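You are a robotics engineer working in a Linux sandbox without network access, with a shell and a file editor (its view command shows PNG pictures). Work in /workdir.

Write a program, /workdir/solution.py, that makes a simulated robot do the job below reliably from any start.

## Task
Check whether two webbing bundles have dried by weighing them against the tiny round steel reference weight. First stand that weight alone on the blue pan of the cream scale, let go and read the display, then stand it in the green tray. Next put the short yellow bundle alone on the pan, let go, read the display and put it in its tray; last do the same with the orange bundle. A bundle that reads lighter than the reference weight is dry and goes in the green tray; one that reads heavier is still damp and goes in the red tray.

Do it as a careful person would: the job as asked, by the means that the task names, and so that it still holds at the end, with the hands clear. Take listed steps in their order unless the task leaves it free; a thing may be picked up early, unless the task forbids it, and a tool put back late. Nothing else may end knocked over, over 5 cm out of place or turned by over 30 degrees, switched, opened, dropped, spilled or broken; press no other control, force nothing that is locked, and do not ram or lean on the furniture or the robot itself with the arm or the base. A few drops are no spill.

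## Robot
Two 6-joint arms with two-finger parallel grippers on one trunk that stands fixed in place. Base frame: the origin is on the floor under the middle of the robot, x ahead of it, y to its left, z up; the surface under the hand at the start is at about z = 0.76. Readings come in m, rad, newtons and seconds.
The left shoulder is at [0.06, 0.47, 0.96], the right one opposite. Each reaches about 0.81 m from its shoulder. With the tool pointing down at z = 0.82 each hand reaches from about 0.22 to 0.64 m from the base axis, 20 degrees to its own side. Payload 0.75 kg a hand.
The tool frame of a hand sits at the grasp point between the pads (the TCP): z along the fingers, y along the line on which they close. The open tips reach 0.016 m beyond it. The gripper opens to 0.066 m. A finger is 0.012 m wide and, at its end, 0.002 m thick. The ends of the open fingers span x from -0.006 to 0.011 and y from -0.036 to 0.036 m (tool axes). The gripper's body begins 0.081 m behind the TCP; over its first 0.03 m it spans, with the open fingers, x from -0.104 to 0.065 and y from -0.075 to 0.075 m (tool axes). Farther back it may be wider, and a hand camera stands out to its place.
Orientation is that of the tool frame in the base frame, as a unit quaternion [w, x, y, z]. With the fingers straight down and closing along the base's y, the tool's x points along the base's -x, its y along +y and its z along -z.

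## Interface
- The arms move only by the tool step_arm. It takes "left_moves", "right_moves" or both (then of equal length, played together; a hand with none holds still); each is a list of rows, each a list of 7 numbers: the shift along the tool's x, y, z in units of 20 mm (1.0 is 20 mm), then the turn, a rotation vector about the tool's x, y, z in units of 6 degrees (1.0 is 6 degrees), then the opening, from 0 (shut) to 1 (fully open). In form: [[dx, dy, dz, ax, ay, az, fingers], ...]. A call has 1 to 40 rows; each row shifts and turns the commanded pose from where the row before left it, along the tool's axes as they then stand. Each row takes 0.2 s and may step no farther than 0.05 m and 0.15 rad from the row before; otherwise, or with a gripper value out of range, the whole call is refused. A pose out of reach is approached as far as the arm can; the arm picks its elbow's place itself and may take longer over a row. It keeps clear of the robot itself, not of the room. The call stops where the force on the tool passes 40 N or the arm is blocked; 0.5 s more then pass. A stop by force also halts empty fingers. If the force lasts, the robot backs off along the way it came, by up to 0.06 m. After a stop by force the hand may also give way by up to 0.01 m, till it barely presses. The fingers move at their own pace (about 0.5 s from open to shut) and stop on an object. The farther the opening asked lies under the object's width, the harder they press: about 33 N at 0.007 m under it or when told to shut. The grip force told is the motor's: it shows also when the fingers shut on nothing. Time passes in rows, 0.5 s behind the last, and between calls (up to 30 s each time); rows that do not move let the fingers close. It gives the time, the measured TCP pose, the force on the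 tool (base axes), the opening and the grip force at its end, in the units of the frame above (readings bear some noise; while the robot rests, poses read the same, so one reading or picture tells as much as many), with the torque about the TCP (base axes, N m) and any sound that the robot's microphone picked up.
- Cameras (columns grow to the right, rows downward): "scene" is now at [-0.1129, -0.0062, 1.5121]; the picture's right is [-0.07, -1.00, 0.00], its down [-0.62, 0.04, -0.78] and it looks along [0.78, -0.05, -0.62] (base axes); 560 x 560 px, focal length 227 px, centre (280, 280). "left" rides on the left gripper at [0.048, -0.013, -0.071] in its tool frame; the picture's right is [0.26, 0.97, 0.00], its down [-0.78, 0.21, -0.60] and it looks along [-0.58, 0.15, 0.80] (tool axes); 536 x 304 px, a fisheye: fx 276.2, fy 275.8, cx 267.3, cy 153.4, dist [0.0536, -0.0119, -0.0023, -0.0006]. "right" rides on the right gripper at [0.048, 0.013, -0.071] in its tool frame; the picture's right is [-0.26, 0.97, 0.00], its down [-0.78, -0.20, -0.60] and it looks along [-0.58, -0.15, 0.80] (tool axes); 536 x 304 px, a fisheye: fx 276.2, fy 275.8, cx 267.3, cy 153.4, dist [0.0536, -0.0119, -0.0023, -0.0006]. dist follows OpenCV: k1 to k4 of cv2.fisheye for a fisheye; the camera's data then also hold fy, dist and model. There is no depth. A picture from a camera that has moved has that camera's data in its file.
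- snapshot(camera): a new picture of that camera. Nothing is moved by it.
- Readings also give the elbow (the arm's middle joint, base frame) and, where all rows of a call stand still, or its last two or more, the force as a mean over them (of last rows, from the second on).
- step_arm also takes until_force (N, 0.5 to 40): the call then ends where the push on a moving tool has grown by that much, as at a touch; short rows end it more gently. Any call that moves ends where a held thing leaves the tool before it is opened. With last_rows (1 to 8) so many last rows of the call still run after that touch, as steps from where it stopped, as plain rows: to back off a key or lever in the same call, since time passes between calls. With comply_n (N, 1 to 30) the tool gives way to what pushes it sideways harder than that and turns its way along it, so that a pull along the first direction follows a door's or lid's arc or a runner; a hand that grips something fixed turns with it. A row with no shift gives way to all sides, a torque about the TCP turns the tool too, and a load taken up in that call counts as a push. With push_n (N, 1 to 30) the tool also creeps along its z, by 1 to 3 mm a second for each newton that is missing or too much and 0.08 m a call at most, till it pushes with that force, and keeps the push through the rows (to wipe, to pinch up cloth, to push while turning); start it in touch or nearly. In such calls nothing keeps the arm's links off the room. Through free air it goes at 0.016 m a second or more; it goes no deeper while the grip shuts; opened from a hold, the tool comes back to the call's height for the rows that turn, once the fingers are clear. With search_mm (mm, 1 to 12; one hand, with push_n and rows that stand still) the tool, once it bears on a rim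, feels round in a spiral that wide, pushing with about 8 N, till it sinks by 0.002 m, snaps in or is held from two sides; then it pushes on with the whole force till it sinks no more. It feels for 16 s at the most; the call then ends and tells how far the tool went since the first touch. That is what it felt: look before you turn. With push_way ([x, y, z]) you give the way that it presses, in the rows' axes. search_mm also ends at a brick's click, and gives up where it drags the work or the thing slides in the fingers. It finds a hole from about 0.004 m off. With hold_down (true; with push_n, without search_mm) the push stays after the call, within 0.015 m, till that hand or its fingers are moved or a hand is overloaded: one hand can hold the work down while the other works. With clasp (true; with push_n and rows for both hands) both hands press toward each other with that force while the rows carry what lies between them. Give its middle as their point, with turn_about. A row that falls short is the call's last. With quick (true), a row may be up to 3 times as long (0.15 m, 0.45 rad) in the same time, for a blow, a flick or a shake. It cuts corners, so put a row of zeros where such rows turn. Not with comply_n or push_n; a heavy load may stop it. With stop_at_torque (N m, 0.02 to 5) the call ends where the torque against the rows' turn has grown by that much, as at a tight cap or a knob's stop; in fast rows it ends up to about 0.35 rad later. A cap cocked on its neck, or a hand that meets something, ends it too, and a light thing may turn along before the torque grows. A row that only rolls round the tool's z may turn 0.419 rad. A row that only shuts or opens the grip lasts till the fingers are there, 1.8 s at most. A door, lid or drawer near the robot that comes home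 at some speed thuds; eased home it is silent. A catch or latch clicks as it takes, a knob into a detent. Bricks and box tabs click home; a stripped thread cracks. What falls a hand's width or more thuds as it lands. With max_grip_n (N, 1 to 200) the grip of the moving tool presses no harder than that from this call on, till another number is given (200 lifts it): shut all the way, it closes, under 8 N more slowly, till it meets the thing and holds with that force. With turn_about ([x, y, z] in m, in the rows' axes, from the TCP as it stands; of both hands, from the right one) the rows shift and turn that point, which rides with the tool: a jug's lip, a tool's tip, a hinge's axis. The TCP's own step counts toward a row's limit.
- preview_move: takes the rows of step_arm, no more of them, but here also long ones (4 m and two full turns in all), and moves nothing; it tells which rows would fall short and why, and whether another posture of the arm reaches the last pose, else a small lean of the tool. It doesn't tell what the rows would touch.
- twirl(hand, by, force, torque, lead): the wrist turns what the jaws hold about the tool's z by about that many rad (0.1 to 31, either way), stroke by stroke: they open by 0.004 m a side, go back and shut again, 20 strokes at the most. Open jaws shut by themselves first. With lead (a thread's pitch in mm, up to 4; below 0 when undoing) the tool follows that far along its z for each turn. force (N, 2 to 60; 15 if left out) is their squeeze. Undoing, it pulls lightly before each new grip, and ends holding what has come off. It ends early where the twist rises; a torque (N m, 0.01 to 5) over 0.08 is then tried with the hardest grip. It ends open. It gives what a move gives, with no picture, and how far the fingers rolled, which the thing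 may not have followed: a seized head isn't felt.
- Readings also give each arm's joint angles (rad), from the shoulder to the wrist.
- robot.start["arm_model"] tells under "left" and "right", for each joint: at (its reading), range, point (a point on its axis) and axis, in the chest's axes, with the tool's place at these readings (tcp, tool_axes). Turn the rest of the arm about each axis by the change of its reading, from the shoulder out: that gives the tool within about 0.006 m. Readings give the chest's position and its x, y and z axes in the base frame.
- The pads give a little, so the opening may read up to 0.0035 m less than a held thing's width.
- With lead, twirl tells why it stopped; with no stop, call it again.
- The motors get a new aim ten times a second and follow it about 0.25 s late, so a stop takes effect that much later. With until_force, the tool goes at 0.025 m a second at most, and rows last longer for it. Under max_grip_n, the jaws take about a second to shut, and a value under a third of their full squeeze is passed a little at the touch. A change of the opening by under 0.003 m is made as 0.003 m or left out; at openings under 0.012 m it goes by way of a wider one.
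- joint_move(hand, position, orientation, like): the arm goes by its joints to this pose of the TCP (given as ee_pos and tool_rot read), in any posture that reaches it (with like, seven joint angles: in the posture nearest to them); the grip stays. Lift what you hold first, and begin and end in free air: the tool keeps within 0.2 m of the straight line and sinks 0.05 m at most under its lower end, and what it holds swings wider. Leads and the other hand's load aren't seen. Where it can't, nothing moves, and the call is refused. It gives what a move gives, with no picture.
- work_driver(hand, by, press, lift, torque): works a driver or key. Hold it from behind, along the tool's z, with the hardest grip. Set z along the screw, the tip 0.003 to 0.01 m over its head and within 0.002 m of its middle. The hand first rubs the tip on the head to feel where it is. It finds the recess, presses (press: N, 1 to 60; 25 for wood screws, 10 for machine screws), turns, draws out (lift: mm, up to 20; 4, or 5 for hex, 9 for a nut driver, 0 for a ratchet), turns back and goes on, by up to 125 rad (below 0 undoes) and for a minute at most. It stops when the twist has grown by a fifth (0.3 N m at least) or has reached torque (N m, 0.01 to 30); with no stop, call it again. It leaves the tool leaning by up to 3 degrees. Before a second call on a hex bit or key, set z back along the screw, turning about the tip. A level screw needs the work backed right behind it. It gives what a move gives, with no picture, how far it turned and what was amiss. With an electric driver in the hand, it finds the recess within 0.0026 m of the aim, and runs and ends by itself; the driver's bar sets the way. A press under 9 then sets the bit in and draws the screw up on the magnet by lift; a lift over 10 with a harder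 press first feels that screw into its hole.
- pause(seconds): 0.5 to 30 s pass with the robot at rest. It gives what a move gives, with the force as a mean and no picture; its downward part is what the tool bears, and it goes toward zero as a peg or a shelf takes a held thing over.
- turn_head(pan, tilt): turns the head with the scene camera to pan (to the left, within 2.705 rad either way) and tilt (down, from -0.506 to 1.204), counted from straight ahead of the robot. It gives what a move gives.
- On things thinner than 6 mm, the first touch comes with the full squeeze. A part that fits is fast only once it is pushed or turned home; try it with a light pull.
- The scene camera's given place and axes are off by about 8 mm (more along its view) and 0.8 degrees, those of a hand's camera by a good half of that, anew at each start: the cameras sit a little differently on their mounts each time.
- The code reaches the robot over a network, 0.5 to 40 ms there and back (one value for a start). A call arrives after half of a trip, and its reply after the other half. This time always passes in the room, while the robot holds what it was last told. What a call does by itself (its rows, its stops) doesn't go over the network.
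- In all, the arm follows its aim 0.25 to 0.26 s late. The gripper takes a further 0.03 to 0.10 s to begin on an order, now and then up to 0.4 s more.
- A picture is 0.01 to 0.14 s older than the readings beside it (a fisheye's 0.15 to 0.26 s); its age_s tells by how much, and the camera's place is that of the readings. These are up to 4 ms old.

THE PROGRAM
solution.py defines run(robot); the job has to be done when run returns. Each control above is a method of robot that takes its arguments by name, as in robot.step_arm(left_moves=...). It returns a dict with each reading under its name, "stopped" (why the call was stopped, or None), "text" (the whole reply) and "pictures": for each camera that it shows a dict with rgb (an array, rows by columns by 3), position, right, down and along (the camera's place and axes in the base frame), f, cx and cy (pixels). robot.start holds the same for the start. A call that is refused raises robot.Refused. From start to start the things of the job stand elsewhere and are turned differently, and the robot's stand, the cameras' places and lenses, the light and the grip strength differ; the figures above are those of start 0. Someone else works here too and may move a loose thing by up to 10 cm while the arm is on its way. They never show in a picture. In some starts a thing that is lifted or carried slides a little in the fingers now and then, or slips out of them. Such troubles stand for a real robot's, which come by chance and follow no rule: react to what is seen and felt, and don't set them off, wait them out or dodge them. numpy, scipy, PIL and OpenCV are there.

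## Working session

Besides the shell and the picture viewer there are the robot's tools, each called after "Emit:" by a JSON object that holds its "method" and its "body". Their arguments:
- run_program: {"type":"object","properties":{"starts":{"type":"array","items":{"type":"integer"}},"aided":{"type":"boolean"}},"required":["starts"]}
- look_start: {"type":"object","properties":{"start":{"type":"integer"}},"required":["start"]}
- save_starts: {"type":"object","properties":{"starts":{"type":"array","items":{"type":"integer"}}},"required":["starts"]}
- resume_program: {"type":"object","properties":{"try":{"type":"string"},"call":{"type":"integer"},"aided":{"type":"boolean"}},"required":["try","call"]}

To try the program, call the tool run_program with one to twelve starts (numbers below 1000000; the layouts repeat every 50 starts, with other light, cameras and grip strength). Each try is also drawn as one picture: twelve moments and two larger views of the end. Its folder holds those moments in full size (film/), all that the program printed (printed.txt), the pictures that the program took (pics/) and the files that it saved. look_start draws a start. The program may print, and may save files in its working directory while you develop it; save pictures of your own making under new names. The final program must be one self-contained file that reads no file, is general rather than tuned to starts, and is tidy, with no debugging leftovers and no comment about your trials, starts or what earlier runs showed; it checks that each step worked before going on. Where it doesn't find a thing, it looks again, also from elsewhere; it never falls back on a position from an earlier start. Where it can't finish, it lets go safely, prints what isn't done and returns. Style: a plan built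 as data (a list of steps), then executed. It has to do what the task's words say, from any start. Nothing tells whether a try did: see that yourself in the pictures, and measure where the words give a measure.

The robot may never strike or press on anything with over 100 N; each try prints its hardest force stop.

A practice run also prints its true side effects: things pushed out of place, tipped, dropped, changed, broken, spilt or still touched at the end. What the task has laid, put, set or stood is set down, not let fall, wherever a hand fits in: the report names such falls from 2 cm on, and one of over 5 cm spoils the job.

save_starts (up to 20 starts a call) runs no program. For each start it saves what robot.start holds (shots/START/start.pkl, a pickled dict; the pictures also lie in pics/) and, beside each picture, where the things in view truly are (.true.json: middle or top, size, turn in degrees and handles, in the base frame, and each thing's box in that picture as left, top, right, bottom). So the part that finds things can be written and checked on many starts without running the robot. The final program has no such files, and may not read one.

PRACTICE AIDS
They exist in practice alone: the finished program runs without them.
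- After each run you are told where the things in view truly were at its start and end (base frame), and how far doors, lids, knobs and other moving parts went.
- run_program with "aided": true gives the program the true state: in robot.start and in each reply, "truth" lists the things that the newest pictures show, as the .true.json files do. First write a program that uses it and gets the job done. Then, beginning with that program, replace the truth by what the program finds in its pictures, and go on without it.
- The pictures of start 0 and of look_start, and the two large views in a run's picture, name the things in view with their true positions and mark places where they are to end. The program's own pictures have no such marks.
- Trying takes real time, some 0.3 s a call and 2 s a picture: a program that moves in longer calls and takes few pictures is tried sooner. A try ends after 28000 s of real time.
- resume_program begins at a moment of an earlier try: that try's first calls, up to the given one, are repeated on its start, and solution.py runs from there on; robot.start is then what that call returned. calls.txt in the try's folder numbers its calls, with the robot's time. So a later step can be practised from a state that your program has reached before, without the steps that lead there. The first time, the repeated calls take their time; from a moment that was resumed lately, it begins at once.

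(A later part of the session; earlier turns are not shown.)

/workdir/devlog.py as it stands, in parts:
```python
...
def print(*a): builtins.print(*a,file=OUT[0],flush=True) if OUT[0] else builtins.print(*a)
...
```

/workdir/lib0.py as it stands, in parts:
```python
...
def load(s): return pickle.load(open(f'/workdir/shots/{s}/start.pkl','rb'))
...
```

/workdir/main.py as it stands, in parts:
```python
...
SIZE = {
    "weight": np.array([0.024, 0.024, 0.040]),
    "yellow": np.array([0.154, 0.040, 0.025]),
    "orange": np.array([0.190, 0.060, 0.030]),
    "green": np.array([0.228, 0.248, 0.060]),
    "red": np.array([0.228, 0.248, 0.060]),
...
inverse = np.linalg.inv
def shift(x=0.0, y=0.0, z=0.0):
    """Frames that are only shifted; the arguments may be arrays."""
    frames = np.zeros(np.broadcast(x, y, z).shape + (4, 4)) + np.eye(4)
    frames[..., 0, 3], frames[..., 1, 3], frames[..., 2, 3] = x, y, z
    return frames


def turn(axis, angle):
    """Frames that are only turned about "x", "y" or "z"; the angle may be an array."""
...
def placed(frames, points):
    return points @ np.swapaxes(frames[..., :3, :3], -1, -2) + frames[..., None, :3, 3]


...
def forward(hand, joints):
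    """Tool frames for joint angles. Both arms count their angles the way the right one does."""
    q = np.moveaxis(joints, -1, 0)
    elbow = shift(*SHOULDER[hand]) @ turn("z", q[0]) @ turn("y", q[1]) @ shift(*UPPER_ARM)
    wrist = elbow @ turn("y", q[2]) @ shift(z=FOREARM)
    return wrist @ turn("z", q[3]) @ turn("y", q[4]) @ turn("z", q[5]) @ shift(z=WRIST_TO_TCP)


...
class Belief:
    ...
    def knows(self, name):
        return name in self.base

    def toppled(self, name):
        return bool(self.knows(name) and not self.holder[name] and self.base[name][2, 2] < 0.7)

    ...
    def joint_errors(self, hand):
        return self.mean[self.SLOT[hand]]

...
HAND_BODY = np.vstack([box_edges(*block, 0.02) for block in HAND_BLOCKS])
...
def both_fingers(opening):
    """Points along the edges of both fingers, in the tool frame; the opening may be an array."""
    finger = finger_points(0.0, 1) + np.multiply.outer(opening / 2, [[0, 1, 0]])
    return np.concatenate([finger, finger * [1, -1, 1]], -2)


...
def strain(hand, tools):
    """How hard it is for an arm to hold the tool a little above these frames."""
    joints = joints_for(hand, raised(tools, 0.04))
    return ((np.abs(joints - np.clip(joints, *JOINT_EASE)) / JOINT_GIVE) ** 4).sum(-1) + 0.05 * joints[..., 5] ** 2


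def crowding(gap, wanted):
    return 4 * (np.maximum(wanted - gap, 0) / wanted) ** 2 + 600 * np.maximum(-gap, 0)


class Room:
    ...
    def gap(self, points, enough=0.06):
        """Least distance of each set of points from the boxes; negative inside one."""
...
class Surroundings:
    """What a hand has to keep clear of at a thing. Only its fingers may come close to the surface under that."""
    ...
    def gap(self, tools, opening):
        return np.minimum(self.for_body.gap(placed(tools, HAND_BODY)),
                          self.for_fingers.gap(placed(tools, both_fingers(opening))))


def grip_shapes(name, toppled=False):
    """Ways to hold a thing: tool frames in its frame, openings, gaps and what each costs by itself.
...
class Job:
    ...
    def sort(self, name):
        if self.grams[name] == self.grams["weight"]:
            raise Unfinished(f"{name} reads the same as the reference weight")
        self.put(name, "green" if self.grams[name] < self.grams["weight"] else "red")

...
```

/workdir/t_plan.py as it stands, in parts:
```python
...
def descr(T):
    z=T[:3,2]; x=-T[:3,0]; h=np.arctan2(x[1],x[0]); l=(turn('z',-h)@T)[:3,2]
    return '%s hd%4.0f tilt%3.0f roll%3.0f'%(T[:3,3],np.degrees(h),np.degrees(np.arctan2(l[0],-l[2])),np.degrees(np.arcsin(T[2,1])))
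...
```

```bash
cd /workdir && grep -n "reads 160" -A 22 runs/011_start27/dev.txt | cut -c1-220; echo; grep -n "grip orange" -A 22 runs/011_start27/dev.txt | head -30 | cut -c1-220
```

```text
149:>> orange: reads 160 g
150- grip orange left [0.52  0.056 0.891] h-91 t30 r0 op66 gap3 off-8 C2.4 ('red', (), False)
151- #213 l trav [0.472 0.159 1.02 ] h-75 t10 r0 err [-2.6 -0.5 5.9] rot [-0.2 -0.5 -0.1] F[-13.3 8.3 -7.1] op65.9
152- #214   look58 orange ok change [-0.8 14.7 9.1] [1.1 0.1 0.0] true-err [5.8 8.5 0.0] z0.879 -0.2 [('o', 0.016, 0.87, True)] 0.3s
153- #216   look59 orange ok change [0.3 0.3 0.1] [-0.0 0.1 0.1] true-err [5.4 8.8 0.0] z0.879 -0.2 [('o', 0.016, 0.89, True)] 0.3s
154- grip orange left [0.517 0.056 0.891] h-90 t30 r0 op66 gap3 off-8 C2.4 ('red', (), False)
155- #217 l trav [0.517 0.081 0.966] h-90 t30 r0 err [-2.0 1.4 8.5] rot [-0.5 -0.3 0.3] F[-8.0 4.9 -1.0] op65.9
156- #218   look60 orange ok change [-2.0 -0.1 -0.4] [0.1 0.5 0.1] true-err [5.4 8.7 0.0] z0.879 -0.2 [('o', 0.016, 0.96, True)] 0.2s
157- #219 l move [0.517 0.056 0.936] h-90 t30 r0 err [0.2 -1.5 5.1] rot [-0.5 -0.4 0.0] F[-22.0 14.5 -3.5] op65.9
158- #220   look61 orange ok change [-2.4 -1.6 1.1] [-0.3 0.3 0.0] true-err [5.7 8.5 0.0] z0.879 -0.1 [('o', 0.016, 0.96, True)] 0.2s
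159- #221 l move [0.518 0.056 0.921] h-90 t30 r0 err [-0.9 -0.2 -0.7] rot [0.2 -0.1 0.1] F[2.8 -2.1 5.6] op65.9
160- #222   look62 orange ok change [-0.0 1.4 -1.0] [0.1 -0.3 -0.1] true-err [5.7 8.5 0.0] z0.879 -0.1 [('o', 0.016, 0.9, True)] 0.3s
161- #223 l move [0.518 0.056 0.905] h-90 t30 r0 err [0.2 0.5 0.0] rot [0.1 0.1 -0.0] F[4.0 -1.6 5.4] op65.9
162- #224 l move [0.518 0.056 0.891] h-90 t30 r0 err [-0.1 0.8 -2.0] rot [0.0 0.3 -0.0] F[5.3 -2.6 5.1] op65.9
163- #226 l move [0.518 0.057 0.918] h-90 t30 r-0 err [-0.9 1.6 -2.9] rot [0.2 0.5 0.3] F[2.9 -1.8 -10.5] op55.4
164- #227   look63 orange ok change [-0.2 -0.0 -0.1] [-0.3 -0.9 0.1] true-err [5.7 7.6 0.1] z0.906 -0.5 [('o', 0.016, 0.96, True)] 0.3s
165- #228 l trav [0.541 0.33  0.893] h-89 t30 r-0 err [-0.1 0.8 -0.7] rot [0.4 0.2 -0.0] F[3.0 -0.5 4.8] op55.4
166- #229   look64 red ok change [-193.2 -229.4 -110.8] [5.4 -19.7 -1.4]   0.1s
167- #230 l trav [0.314 0.025 0.893] h-79 t31 r-0 err [-0.6 1.6 -3.3] rot [0.1 0.7 -0.5] F[2.1 -0.6 5.1] op55.4
168- #231   look65 red FAIL change [0.0 0.0 0.0] [0.0 -0.0 -0.0]   0.1s
169- #232 l trav [0.314 0.025 0.893] h-79 t31 r-0 err [-1.7 1.2 -2.0] rot [0.3 0.3 0.1] F[0.2 -0.5 2.8] op55.4
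170- #233   look66 red FAIL change [-0.0 -0.0 -0.0] [-0.0 0.0 0.0]   0.1s
171- #234 l move [0.314 0.025 0.878] h-79 t31 r-0 err [1.0 0.6 0.1] rot [-0.4 0.1 -0.4] F[1.8 -1.2 5.3] op55.4

122: grip orange left [0.325 0.388 0.787] h-85 t30 r0 op66 gap3 off2 C2.3 ('scale', (), False)
123- #176 r trav [ 0.27 -0.42  1.08] h-0 t0 r0 err [-0.5 0.6 -1.1] rot [-0.3 -0.1 0.2] F[4.5 3.3 -1.3] op65.9
124- #177 l trav [0.331 0.493 0.916] h-105 t10 r0 err [1.7 0.0 1.7] rot [-0.4 0.2 -0.2] F[-2.8 -2.2 -1.7] op65.9
125- #178   look48 orange ok change [4.4 7.2 -4.4] [1.0 -0.8 -0.2] true-err [5.7 6.5 0.1] z0.775 -0.1 [('o', 0.016, 0.93, True)] 0.2s
126- #180   look49 orange ok change [-0.0 0.1 -0.0] [-0.0 0.0 -0.0] true-err [5.6 6.5 0.1] z0.775 -0.1 [('o', 0.016, 0.94, True)] 0.2s
127: grip orange left [0.325 0.388 0.787] h-85 t30 r0 op66 gap3 off2 C2.3 ('scale', (), False)
128- #181 l trav [0.323 0.413 0.862] h-85 t30 r0 err [2.9 1.9 1.5] rot [-0.6 0.2 0.3] F[5.7 2.5 1.7] op65.9
129- #182   look50 orange ok change [0.3 0.1 0.4] [-0.1 -0.2 0.4] true-err [5.7 6.5 0.1] z0.775 -0.3 [('o', 0.016, 0.95, True)] 0.3s
130- #183 l move [0.326 0.388 0.832] h-85 t30 r-0 err [0.3 0.6 0.0] rot [-0.1 0.2 0.2] F[2.5 2.6 7.3] op65.9
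131- #184   look51 orange ok change [-0.1 -0.0 -0.7] [0.1 0.3 -0.0] true-err [5.4 6.3 0.1] z0.775 -0.3 [('o', 0.016, 0.92, True)] 0.2s
132- #185 l move [0.325 0.388 0.817] h-85 t30 r-0 err [0.0 0.1 -0.4] rot [0.1 0.0 0.0] F[1.6 -0.5 7.2] op65.9
133- #186   look52 orange ok change [-0.3 0.3 -0.0] [0.0 0.2 -0.2] true-err [5.3 6.2 0.1] z0.775 -0.3 [('o', 0.016, 0.94, True)] 0.2s
134- #187 l move [0.325 0.388 0.801] h-85 t30 r-0 err [0.3 -0.0 -0.0] rot [-0.1 0.1 -0.0] F[3.0 0.8 7.7] op65.9
135- #188 l move [0.325 0.388 0.787] h-85 t30 r-0 err [-0.7 -0.1 -0.7] rot [0.3 -0.0 0.0] F[0.3 0.1 7.0] op65.9
136- #190 l move [0.325 0.388 0.816] h-85 t30 r-0 err [1.4 -0.1 -0.1] rot [-0.2 0.3 0.6] F[-0.7 -1.4 -11.9] op55.5
137- #191   look53 orange ok change [-0.0 0.0 -0.2] [0.0 -0.4 -0.2] true-err [4.8 5.1 -0.2] z0.805 -0.9 [('o', 0.016, 0.93, True)] 0.3s
138- #192 l trav [0.523 0.064 0.945] h-90 t30 r0 err [-0.7 1.2 6.0] rot [-0.2 -0.0 0.2] F[-3.3 2.3 0.5] op55.5
139- #193   look54 orange ok change [0.0 -0.0 0.0] [0.0 0.0 -0.0] true-err [10.1 5.3 2.9] z0.937 -0.8 [('o', 0.016, 0.97, True)] 0.4s
140- #194 l move [0.523 0.064 0.925] h-90 t30 r0 err [0.2 0.4 -1.7] rot [0.1 0.2 0.0] F[3.6 -1.7 4.4] op55.5
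141- #204 touch err 1.9 F[16.2 -9.6 0.7]
142- #204 let go [0.522 0.064 0.891] h-90 t31 r-0 thing [0.522 0.062 0.865] tilt 0.2
143- #206 l move [0.522 0.064 0.931] h-90 t31 r0 err [0.5 0.6 0.1] rot [-0.2 0.1 -0.1] F[0.7 -1.1 -8.8] op65.9
144- #207   look55 orange ok change [-0.2 -0.5 1.5] [0.3 1.3 0.5] true-err [9.4 7.5 0.0] z0.879 -0.5 [('o', 0.016, 0.91, True)] 0.3s
145->> orange: set down, scale
146- #208 l trav [0.353 0.115 0.941] h-45 t10 r0 err [-0.5 0.6 -0.5] rot [0.0 0.1 -0.3] F[1.6 -2.1 5.1] op65.9
147- #210   look56 scale ok change [15.5 -1.1 -2.1] [-0.1 -1.4 0.2]   0.8s
148- #212   look57 scale ok change [0.4 -0.6 -0.1] [-0.2 -0.1 -0.1]   0.7s
149->> orange: reads 160 g
150: grip orange left [0.52  0.056 0.891] h-91 t30 r0 op66 gap3 off-8 C2.4 ('red', (), False)
151- #213 l trav [0.472 0.159 1.02 ] h-75 t10 r0 err [-2.6 -0.5 5.9] rot [-0.2 -0.5 -0.1] F[-13.3 8.3 -7.1] op65.9
```

View /workdir/runs/011_start27/film.png

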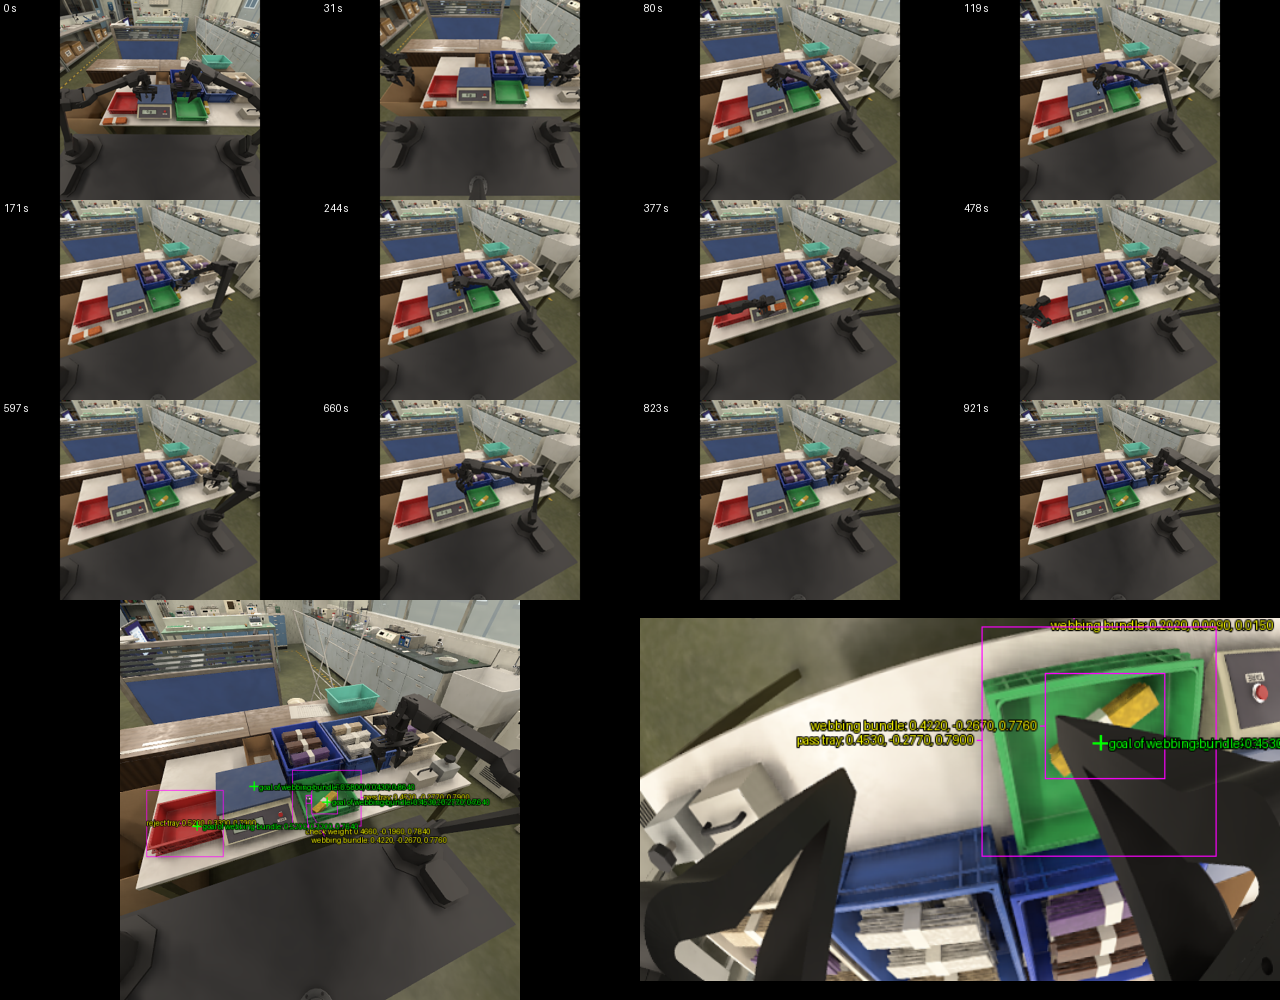

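```bash
cd /workdir && cat show.py | head -40; python show.py 011_start27 64 65; sed -n 172,185p runs/011_start27/dev.txt | cut -c1-200; grep -n "slipped" -B6 -A48 runs/011_start14/dev.txt | cut -c1-210
```

```text
# show.py RUN i j k ... : montage of logged looks with the belief drawn in
from cal2 import *
import sys,glob
run=sorted(glob.glob(f'runs/*{sys.argv[1]}'))[-1]; L=pickle.load(open(run+'/log.pkl','rb')); ims=[]
ids=[]
for a in sys.argv[2:]: ids+=list(range(int(a.split('-')[0]),int(a.split('-')[-1])+1))
z=2 if len(ids)<=4 else 1
for i in ids:
    e=L[i]; p=e['p']; b=e['b'] or (L[i+1]['b0'] if i+1<len(L) else e['b0'])
    names=[n for n in SIZE if b.knows(n) and (b.holder[n] in(None,p.camera))]
    im=draw(b,p,names,z=2)
    if z==1: im=cv2.resize(im,None,fx=.6,fy=.6,interpolation=cv2.INTER_AREA)
    if p.camera=='scene': H,W=(608,1072) if z==2 else (365,643); im=cv2.resize(im[im.shape[0]//5:im.shape[0]//5+im.shape[1]*H//W],(W,H))
    cv2.putText(im,f"{i} {e['name']} {e['ok']}",(4,20),0,.7,(255,0,0),2); ims.append(im)
mont(ims,2 if z==2 else 3)
 #235   look67 orange ok change [0.0 0.0 0.0] [-0.2 0.0 0.7] true-err [-16.8 27.7 -29.9] z0.899 16.3 [('o', 0.016, 0.97, True)] 0.3s
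 #236 l move [0.314 0.025 0.808] h-80 t31 r-1 err [0.3 0.7 -0.9] rot [-0.1 0.0 0.2] F[-1.3 2.8 2.2] op55.4
 #242 touch err 5.1 F[0.2 -0.7 -4.8]
 #242 let go [0.312 0.024 0.791] h-81 t31 r-0 thing [0.311 0.031 0.766] tilt 0.7
   !! 244 None ['heard: thud']
 #244 l move [0.311 0.022 0.832] h-81 t31 r-0 err [-1.0 -2.1 1.8] rot [0.3 -0.3 0.1] F[-1.6 -1.1 -9.2] op65.9
 #245   look68 orange FAIL change [0.0 -0.0 0.0] [0.0 0.0 -0.0] true-err [107.8 20.6 764.0] z0.015 4.3 [('o', 0.016, 0.25, True)] 0.3s
 #246 l trav [0.27 0.42 1.08] h-0 t0 r0 err [-0.7 -1.3 1.3] rot [0.2 -0.3 0.3] F[0.9 -1.0 -3.4] op65.9
 #247 r trav [ 0.254 -0.03   0.936] h60 t0 r0 err [-0.3 -1.1 6.8] rot [-0.1 -0.4 0.3] F[-5.6 -15.0 -3.1] op65.9
 #248   look69 orange FAIL change [5.7 -2.4 -1.0] [-0.3 -0.6 -0.4] true-err [108.8 21.6 764.0] z0.015 2.3 [('o', 0.016, 0.04, True)] 0.3s
 #249 r trav [ 0.313 -0.053  0.936] h105 t0 r0 err [-2.1 0.2 2.9] rot [0.1 -0.6 -0.2] F[-2.4 -1.3 -2.3] op65.9
 #250   look70 orange FAIL change [0.0 -0.0 0.0] [0.0 -0.0 0.0] true-err [108.8 21.6 764.0] z0.015 2.3 [('o', 0.016, 0.04, True)] 0.2s
 #251 r trav [ 0.247 -0.037  0.955] h60 t0 r0 err [-0.0 -0.8 -0.3] rot [-0.2 -0.0 0.1] F[3.2 4.9 -0.3] op65.9
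 #252   look71 orange FAIL change [3.5 -4.1 -3.6] [-0.4 -0.2 -0.2] true-err [-202.0 -9.0 0.0] z0.015 82.0  0.1s
76- #107 r move [ 0.462 -0.41   0.804] h-17 t19 r18 err [0.2 0.5 -0.4] rot [0.1 -0.1 0.2] F[-1.0 -0.7 5.8] op59.0
77- #108 r move [ 0.462 -0.41   0.797] h-17 t19 r18 err [-0.3 0.3 0.6] rot [0.1 0.1 0.6] F[0.7 -0.2 5.3] op59.0
78- #114 touch err -1.4 F[0.8 -3.1 5.0]
79-   !! 116 stopped in row 10 (right hand): the held thing left the tool; the commanded pose is now the measured one ['stopped in row 10 (right hand): the held thing left the tool; the commanded pose is now th
80- #116 let go [ 0.465 -0.409  0.81 ] h-20 t19 r19 thing [ 0.474 -0.405  0.781] tilt 0.1
81- #116 r move [ 0.465 -0.41   0.819] h-20 t19 r19 err [0.6 0.8 -8.6] rot [0.0 0.1 0.1] F[-1.5 -0.3 -0.2] op0.0
82:>> setback: yellow has slipped out of the fingers
83- #117 r move [ 0.465 -0.409  0.89 ] h-20 t19 r19 err [1.0 -0.3 6.9] rot [-0.3 -1.1 -0.1] F[1.9 1.2 -10.8] op0.0
84- grip yellow right [ 0.463 -0.409  0.791] h-17 t19 r18 op59 gap7 off11 C10.9 ('scale', (), False)
85- #119 r trav [ 0.389 -0.435  0.893] h30 t10 r0 err [0.9 0.5 -0.2] rot [0.1 -0.5 0.5] F[9.7 1.3 -2.4] op0.0
86- #121   look32 yellow ok change [0.0 -8.4 -0.9] [-0.0 -0.0 1.9] true-err [-1.8 -2.3 0.6] z0.772 -0.9 [('y', 0.016, 0.86, True)] 0.2s
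87- #123   look33 yellow ok change [0.2 0.1 0.2] [0.0 -0.0 -0.1] true-err [-1.9 -2.3 0.6] z0.772 -1.0 [('y', 0.016, 0.86, True)] 0.3s
88- grip yellow right [ 0.454 -0.389  0.791] h-1 t29 r-13 op66 gap11 off22 C11.1 ('scale', (), False)
89- #124 r trav [ 0.429 -0.389  0.864] h-1 t29 r-13 err [-0.3 1.1 1.4] rot [-0.1 -0.1 0.3] F[1.4 0.2 7.7] op65.8
90- #125   look34 yellow ok change [-0.9 0.8 1.6] [-0.6 0.3 0.6] true-err [-0.6 -1.9 0.5] z0.772 -0.5 [('y', 0.016, 0.93, True)] 0.2s
91- #126 r move [ 0.455 -0.389  0.834] h-1 t29 r-13 err [1.4 3.1 10.4] rot [-0.6 -1.5 0.3] F[-18.7 -3.4 21.3] op64.5
92- #127   look35 yellow ok change [-0.5 -0.7 0.3] [-0.1 0.3 0.2] true-err [-0.6 -2.1 0.5] z0.772 -0.4 [('y', 0.016, 0.93, True)] 0.2s
93-   !! 128 stopped in row 7 (right hand): the force on the tool passed its limit at 40 N (the readings are from after the stop); the commanded pose is now the measured one ['stops so far: 1, the hardest at 40
94- #128 r move [ 0.455 -0.389  0.819] h-1 t29 r-13 err [7.2 4.3 24.6] rot [-1.2 -3.3 1.9] F[0.7 1.5 3.8] op64.7
95->> setback: the right arm stopped: stopped in row 7 (right hand): the force on the tool passed its limit at 40 N (the readings are from after the stop); the commanded pose is now the measured one
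96-   !! 129 None ['stops so far: 1, the hardest at 40 N']
97- #129 r move [ 0.462 -0.385  0.92 ] h-2 t33 r-11 err [-0.1 1.3 6.1] rot [-0.3 -0.4 0.7] F[2.6 -0.4 -9.8] op65.8
98-   !! 130 None ['stops so far: 1, the hardest at 40 N']
99- grip yellow right [ 0.445 -0.388  0.791] h-1 t29 r-13 op66 gap11 off32 C11.4 ('scale', (), False)
100-   !! 131 None ['stops so far: 1, the hardest at 40 N']
101- #131 r trav [ 0.376 -0.353  0.875] h-15 t20 r0 err [1.4 0.4 0.3] rot [-0.1 -0.1 0.0] F[7.6 3.5 -2.9] op65.8
102- #132   look36 yellow ok change [5.0 -1.6 -1.3] [-0.1 -0.2 0.2] true-err [-1.7 -3.1 0.5] z0.772 -0.6 [('y', 0.016, 0.83, True)] 0.2s
103-   !! 133 None ['stops so far: 1, the hardest at 40 N']
104- #134   look37 yellow ok change [-0.2 0.2 -0.0] [0.1 0.1 0.0] true-err [-1.7 -3.2 0.5] z0.772 -0.6 [('y', 0.016, 0.82, True)] 0.2s
105- grip yellow right [ 0.454 -0.391  0.79 ] h-1 t29 r-13 op58 gap7 off22 C11.0 ('scale', (), False)
106-   !! 135 None ['stops so far: 1, the hardest at 40 N']
107- #135 r trav [ 0.429 -0.39   0.863] h-1 t29 r-13 err [-1.5 2.1 0.1] rot [-0.3 -0.1 0.1] F[1.3 1.5 7.0] op65.8
108-   !! 136 None ['stops so far: 1, the hardest at 40 N']
109- #137   look38 yellow ok change [-3.3 2.5 1.6] [0.4 0.4 -0.2] true-err [-1.6 -3.3 0.5] z0.772 -0.7 [('y', 0.016, 0.92, True)] 0.2s
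110-   !! 138 None ['stops so far: 1, the hardest at 40 N']
111- #138 r move [ 0.454 -0.391  0.833] h-1 t29 r-13 err [-1.1 -0.1 3.5] rot [-0.5 -0.4 0.1] F[-15.8 -5.2 13.0] op56.7
112- #139   look39 yellow ok change [-2.0 0.0 -0.2] [-0.1 0.1 -0.3] true-err [-1.7 -3.5 0.5] z0.772 -0.7 [('y', 0.016, 0.93, True)] 0.2s
113-   !! 140 None ['stops so far: 1, the hardest at 40 N']
114- #140 r move [ 0.454 -0.391  0.818] h-1 t29 r-13 err [8.2 3.0 16.5] rot [-0.8 -2.2 1.2] F[-21.1 -8.5 26.7] op56.2
115- #141   look40 yellow ok change [-0.5 -0.0 -0.3] [-0.1 0.0 -0.0] true-err [-1.8 -3.6 0.5] z0.772 -0.7 [('y', 0.016, 0.93, True)] 0.2s
116-   !! 142 None ['stops so far: 1, the hardest at 40 N']
117- #142 r move [ 0.454 -0.391  0.818] h-1 t29 r-13 err [7.8 2.9 16.6] rot [-0.7 -2.2 1.4] F[-3.6 2.4 29.9] op56.2
118- #143   look41 yellow ok change [-0.3 0.2 -0.2] [0.0 0.0 -0.0] true-err [-1.8 -3.7 0.5] z0.772 -0.7 [('y', 0.016, 0.92, True)] 0.2s
119-   !! 144 None ['stops so far: 1, the hardest at 40 N']
120- #144 r move [ 0.454 -0.391  0.818] h-1 t29 r-13 err [7.5 2.9 16.8] rot [-0.7 -2.4 1.6] F[-7.7 -1.1 32.0] op56.2
121- #145   look42 yellow ok change [-0.1 0.1 -0.0] [0.0 0.0 -0.1] true-err [-1.8 -3.7 0.5] z0.772 -0.7 [('y', 0.016, 0.93, True)] 0.2s
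122-   !! 146 None ['stops so far: 1, the hardest at 40 N']
123- #146 r move [ 0.454 -0.391  0.818] h-1 t29 r-13 err [7.4 2.9 16.7] rot [-0.7 -2.2 1.8] F[-11.7 -1.5 28.2] op56.2
124- #147   look43 yellow ok change [0.1 0.0 -0.3] [-0.1 -0.0 -0.0] true-err [-1.8 -3.7 0.5] z0.772 -0.7 [('y', 0.016, 0.93, True)] 0.2s
125-   !! 148 None ['stops so far: 1, the hardest at 40 N']
126- #148 r move [ 0.454 -0.391  0.818] h-1 t29 r-13 err [7.6 2.8 16.9] rot [-0.6 -2.2 2.0] F[-14.0 -7.7 28.0] op56.4
127- #149   look44 yellow ok change [-0.4 0.0 0.2] [0.1 0.1 -0.2] true-err [-1.8 -3.6 0.5] z0.772 -0.8 [('y', 0.016, 0.86, True)] 0.2s
128-   !! 150 None ['stops so far: 1, the hardest at 40 N']
129- #150 r move [ 0.454 -0.391  0.818] h-1 t29 r-13 err [7.4 2.9 16.9] rot [-0.8 -2.2 1.6] F[-8.2 -6.1 30.2] op56.2
130-   !! 151 stopped in row 7 (right hand): the force on the tool passed its limit at 40 N (the readings are from after the stop); the commanded pose is now the measured one ['stops so far: 2, the hardest at 4
```

View /workdir/v/m.png

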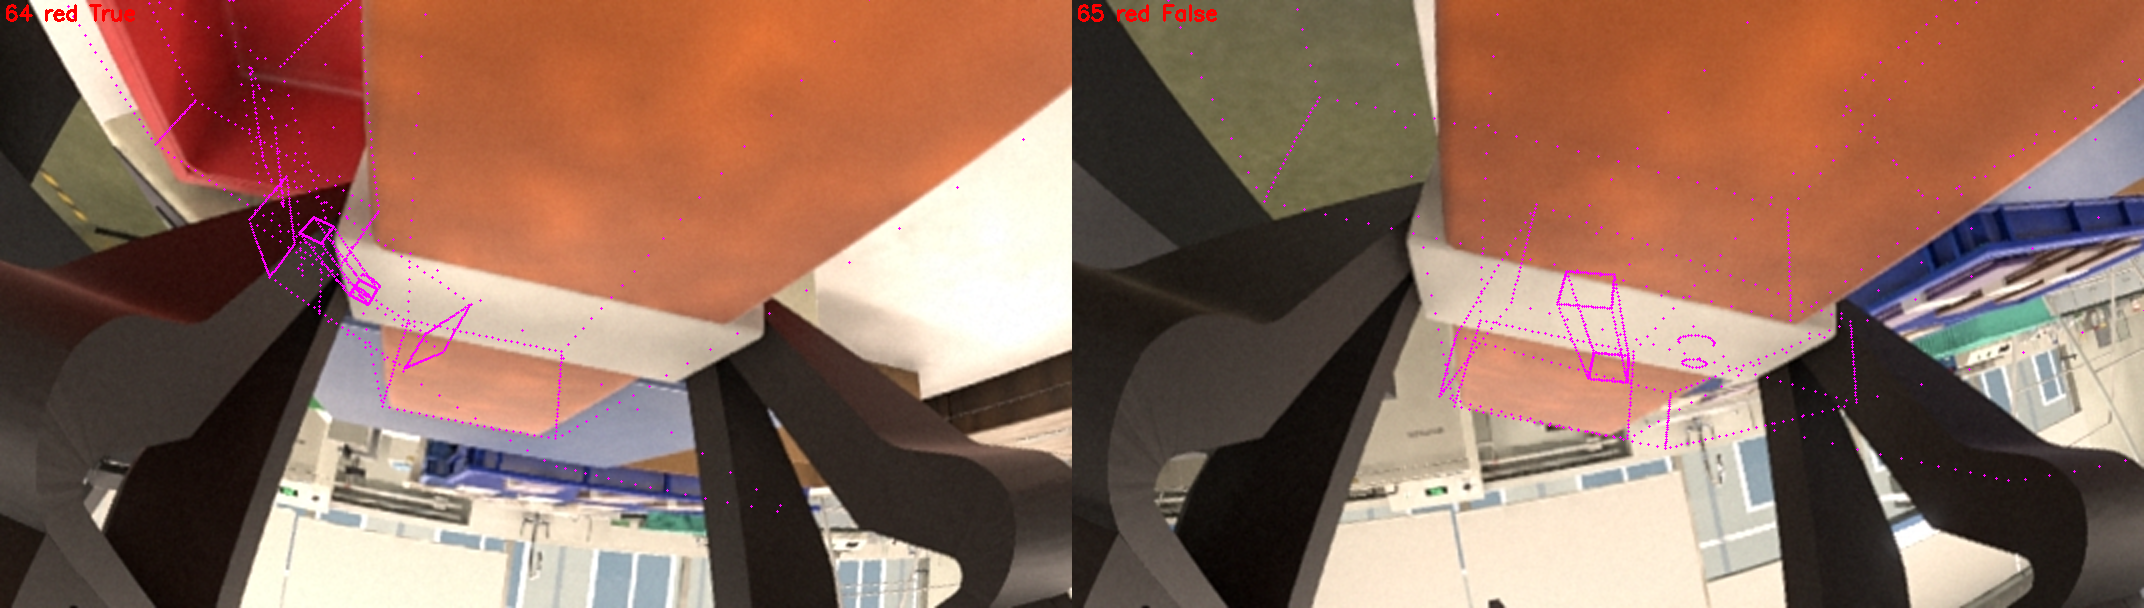

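```bash
cd /workdir && head -8 runs/011_start14/dev.txt | cut -c1-250; grep -n "grip yellow" runs/011_start14/dev.txt; cat > t_grip.py <<'EOF'
from main import *
import main,pickle,sys,glob
from t_plan import descr
run=sorted(glob.glob(f'runs/*{sys.argv[1]}'))[-1]; L=pickle.load(open(run+'/log.pkl','rb')); e=L[int(sys.argv[2])]; b=e['b']; name=e['name']
print({n:(b.pose(n)[:2,3],round(np.degrees(np.arctan2(b.pose(n)[1,0],b.pose(n)[0,0])))) for n in SIZE if b.knows(n)},[(p[:2,3]-s[:2]/2,p[:2,3]+s[:2]/2) for p,s in b.clutter])
pose=b.pose(name); ar=Surroundings(b,name,False); sh,op,gap,own=grip_shapes(name,b.toppled(name))
rows=[]
for h in (0,np.pi):
    T=pose@turn('z',h)@sh; gb=ar.for_body.gap(placed(T,HAND_BODY)); gf=ar.for_fingers.gap(placed(T,both_fingers(op))); st=strain('right',T)
    for k in range(len(T)): rows.append((own[k]+crowding(min(gb[k],gf[k]),.016)+st[k],descr(T[k]),'op%.0f own%.1f body%.0f fing%.0f strain%.1f'%(op[k]*1e3,own[k],gb[k]*1e3,gf[k]*1e3,st[k])))
rows.sort()
for r in rows[:12]: print('%.1f'%r[0],*r[1:])
print()
for r in [r for r in rows if 'roll  0' in r[1] or 'roll -0' in r[1]][:6]: print('%.1f'%r[0],*r[1:])
EOF
python t_grip.py 011_start14 33; python show.py 011_start14 33 35 41 29
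```

```text
 #6 l trav [0.422 0.386 0.949] h-15 t10 r0 err [-0.5 -0.3 4.3] rot [0.1 -0.6 -0.0] F[0.0 -1.5 2.4] op66.0
 #8 l trav [0.27 0.42 1.08] h-0 t0 r0 err [-0.1 0.1 -2.0] rot [-0.2 0.2 0.2] F[0.5 -0.4 -6.7] op66.0
 #9 r trav [ 0.354 -0.269  0.947] h30 t10 r0 err [0.9 -0.4 5.1] rot [0.0 -0.6 0.2] F[-3.1 -2.6 0.7] op66.0
 survey {'yellow': '[484.5 -413.0]', 'orange': '[355.5 429.1]', 'green': '[458.9 -234.4]', 'red': '[533.0 375.4]', 'scale': '[534.7 87.1]'} [('[240.0 -1091.3]', '[760.0 -691.3]'), ('[582.7 -680.7]', '[756.5 -96.6]')]
 #11 r trav [ 0.27 -0.42  1.08] h-0 t0 r0 err [1.5 2.2 -0.4] rot [-0.0 -0.1 -0.1] F[6.8 3.0 2.4] op66.0
 #15 r trav [ 0.251 -0.389  0.954] h15 t0 r0 err [1.0 0.3 3.2] rot [-0.2 -0.4 0.3] F[2.6 1.0 6.3] op66.0
 #16   look4 weight ok change [346.1 -389.6 761.0] [-0.3 -0.1 0.1] true-err [5.7 -2.2 0.0] z0.780 [(0.004, 0.5)] 0.4s
 #17 r trav [ 0.322 -0.39   0.872] h15 t0 r0 err [-0.3 0.8 3.7] rot [-0.1 -0.5 -0.1] F[-6.7 -1.2 1.9] op66.0
65: grip yellow right [ 0.454 -0.397  0.79 ] h-3 t29 r-13 op58 gap7 off22 C10.4 ('scale', (), False)
69: grip yellow right [ 0.464 -0.409  0.791] h-17 t19 r18 op59 gap7 off11 C10.9 ('scale', (), False)
84: grip yellow right [ 0.463 -0.409  0.791] h-17 t19 r18 op59 gap7 off11 C10.9 ('scale', (), False)
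88: grip yellow right [ 0.454 -0.389  0.791] h-1 t29 r-13 op66 gap11 off22 C11.1 ('scale', (), False)
99: grip yellow right [ 0.445 -0.388  0.791] h-1 t29 r-13 op66 gap11 off32 C11.4 ('scale', (), False)
105: grip yellow right [ 0.454 -0.391  0.79 ] h-1 t29 r-13 op58 gap7 off22 C11.0 ('scale', (), False)
136: grip yellow right [ 0.464 -0.403  0.791] h-15 t19 r18 op59 gap7 off11 C11.9 ('scale', (), False)
143: grip yellow right [ 0.448 -0.411  0.791] h-15 t19 r18 op59 gap7 off11 C10.4 ('scale', (), False)
209: grip yellow right [0.526 0.003 0.893] h-15 t39 r9 op66 gap12 off4 C2.9 ('green', (), False)
215: grip yellow right [0.526 0.    0.893] h-14 t39 r9 op66 gap12 off4 C2.6 ('green', (), False)
{'weight': (array([ 0.48 , -0.154]), 0), 'yellow': (array([ 0.475, -0.397]), 171), 'orange': (array([0.353, 0.434]), 93), 'green': (array([ 0.45 , -0.231]), 179), 'red': (array([0.53, 0.38]), 0), 'scale': (array([0.53 , 0.091]), -1)} [(array([ 0.24 , -1.091]), array([ 0.76 , -0.691])), (array([ 0.583, -0.681]), array([ 0.756, -0.097]))]
3.4 [ 0.495 -0.405  0.789] hd -11 tilt 10 roll 14 op52 own2.5 body17 fing8 strain0.0
3.5 [ 0.495 -0.405  0.79 ] hd -11 tilt 10 roll 14 op58 own2.0 body17 fing6 strain0.0
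3.5 [ 0.505 -0.406  0.79 ] hd -11 tilt 10 roll 14 op58 own2.4 body16 fing8 strain0.0
3.5 [ 0.505 -0.406  0.789] hd -11 tilt 10 roll 14 op52 own2.9 body15 fing10 strain0.0
3.6 [ 0.486 -0.403  0.789] hd -11 tilt 10 roll 14 op52 own2.3 body23 fing7 strain0.0
3.6 [ 0.496 -0.403  0.788] hd -11 tilt 10 roll  9 op51 own1.6 body20 fing5 strain0.0
3.6 [ 0.506 -0.405  0.788] hd -11 tilt 10 roll  9 op51 own2.0 body19 fing6 strain0.0
3.7 [ 0.486 -0.403  0.79 ] hd -11 tilt 10 roll 14 op58 own1.7 body23 fing5 strain0.0
3.7 [ 0.515 -0.408  0.79 ] hd -11 tilt 10 roll 14 op58 own2.9 body14 fing9 strain0.0
3.8 [ 0.468 -0.4    0.788] hd  -9 tilt  0 roll 14 op52 own2.3 body11 fing6 strain0.0
3.8 [ 0.478 -0.4    0.787] hd  -9 tilt  0 roll  9 op51 own1.3 body3 fing3 strain0.0
3.8 [ 0.515 -0.406  0.788] hd -11 tilt 10 roll  9 op51 own2.6 body16 fing7 strain0.0

5.4 [ 0.518 -0.404  0.785] hd  -9 tilt  0 roll  0 op48 own2.1 body5 fing2 strain0.0
5.5 [ 0.508 -0.402  0.785] hd  -9 tilt  0 roll  0 op48 own1.6 body5 fing0 strain0.0
6.4 [ 0.516 -0.404  0.786] hd  -9 tilt 10 roll  0 op48 own2.2 body18 fing-0 strain0.0
6.5 [ 0.506 -0.402  0.786] hd  -9 tilt 10 roll  0 op48 own1.6 body21 fing-1 strain0.0
6.5 [ 0.498 -0.401  0.785] hd  -9 tilt  0 roll  0 op48 own1.2 body5 fing-1 strain0.0
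7.0 [ 0.518 -0.404  0.785] hd  -9 tilt  0 roll  0 op54 own1.6 body5 fing-1 strain0.0
```

View /workdir/v/m.png

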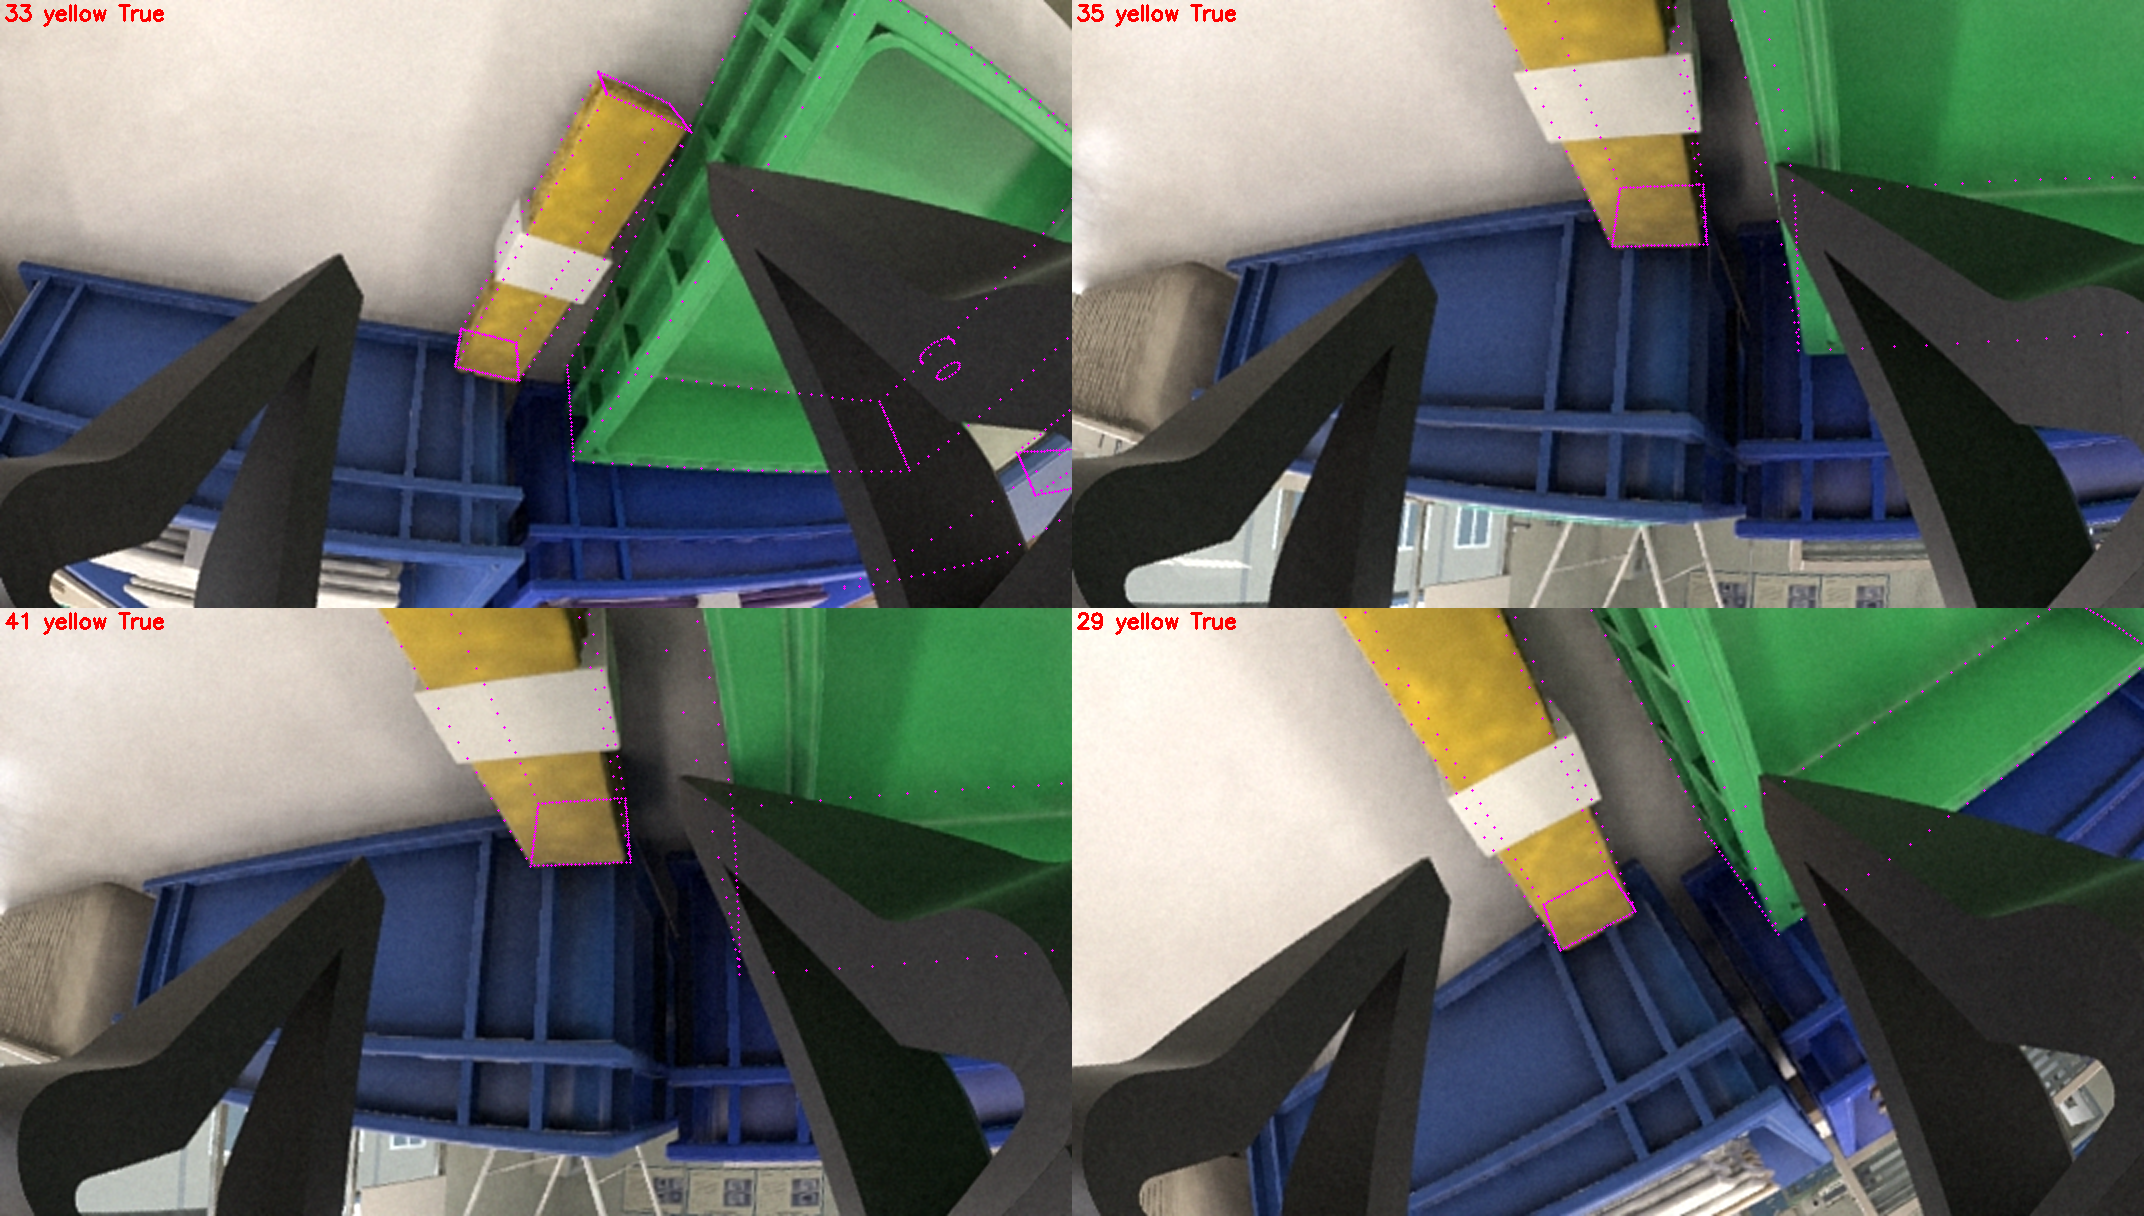

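```bash
cd /workdir && cat > /tmp/c.py <<'EOF'
import sys; sys.path.insert(0,'/workdir')
from main import *
import pickle
np.set_printoptions(suppress=True,precision=1)
L=pickle.load(open('/workdir/runs/011_start14/log.pkl','rb'))
for i in (35,39,40,41,42,43,44):
    e=L[i]; b=e['b']; p=e['p']; T=forward('right',p.joints+b.joint_errors('right'))
    t=[x for x in e['truth'] if x['name']=='pass tray'][0]; y=[x for x in e['truth'] if x['name']=='webbing bundle' and abs(x['size'][0]-.154)<1e-3 and x['size'][2]<.035][0]
    # tool in the true world, through the bundle
    Y=shift(*y['centre'][:2],.76)@turn('z',np.radians(y['yaw'])); B=b.pose('yellow')
    if Y[:3,0]@B[:3,0]<0: Y=Y@turn('z',np.pi)
    T=Y@inverse(B)@T; G=shift(*t['centre'][:2],.76)@turn('z',np.radians(t['yaw']-90))
    P=placed(inverse(G)@T,both_fingers(p.opening)).reshape(2,4,16,3)
    f=P[np.argmax(P[...,1].mean((1,2)))]
    print(i,t['size'],t['centre'],'y at rim height',np.array([np.interp(.06,l[:,2],l[:,1]) for l in f])*1e3,'tip',f[0,0]*1e3)
EOF
python /tmp/c.py
```

```text
35 [0.244, 0.224, 0.06] [0.458, -0.229, 0.79] y at rim height [-129.6 -127.6 -128.4 -124.8] tip [   8.8 -129.6   63.4]
39 [0.244, 0.224, 0.06] [0.464, -0.226, 0.79] y at rim height [-137.8 -134.1 -135.5 -127.7] tip [  -0.2 -138.7   56.8]
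40 [0.244, 0.224, 0.06] [0.473, -0.222, 0.79] y at rim height [-138.8 -134.7 -135.6 -126.9] tip [  -0.  -139.9   55.7]
41 [0.244, 0.224, 0.06] [0.473, -0.222, 0.79] y at rim height [-138.8 -134.7 -135.6 -126.8] tip [  -0.1 -140.    55.6]
42 [0.244, 0.224, 0.06] [0.473, -0.222, 0.79] y at rim height [-138.9 -134.9 -135.6 -126.9] tip [  -0.2 -140.    55.8]
43 [0.244, 0.224, 0.06] [0.473, -0.222, 0.79] y at rim height [-139.1 -135.1 -135.8 -127.1] tip [  -0.1 -140.2   55.9]
44 [0.244, 0.224, 0.06] [0.473, -0.222, 0.79] y at rim height [-139.2 -135.1 -135.8 -127.2] tip [  -0.2 -140.3   55.8]
```

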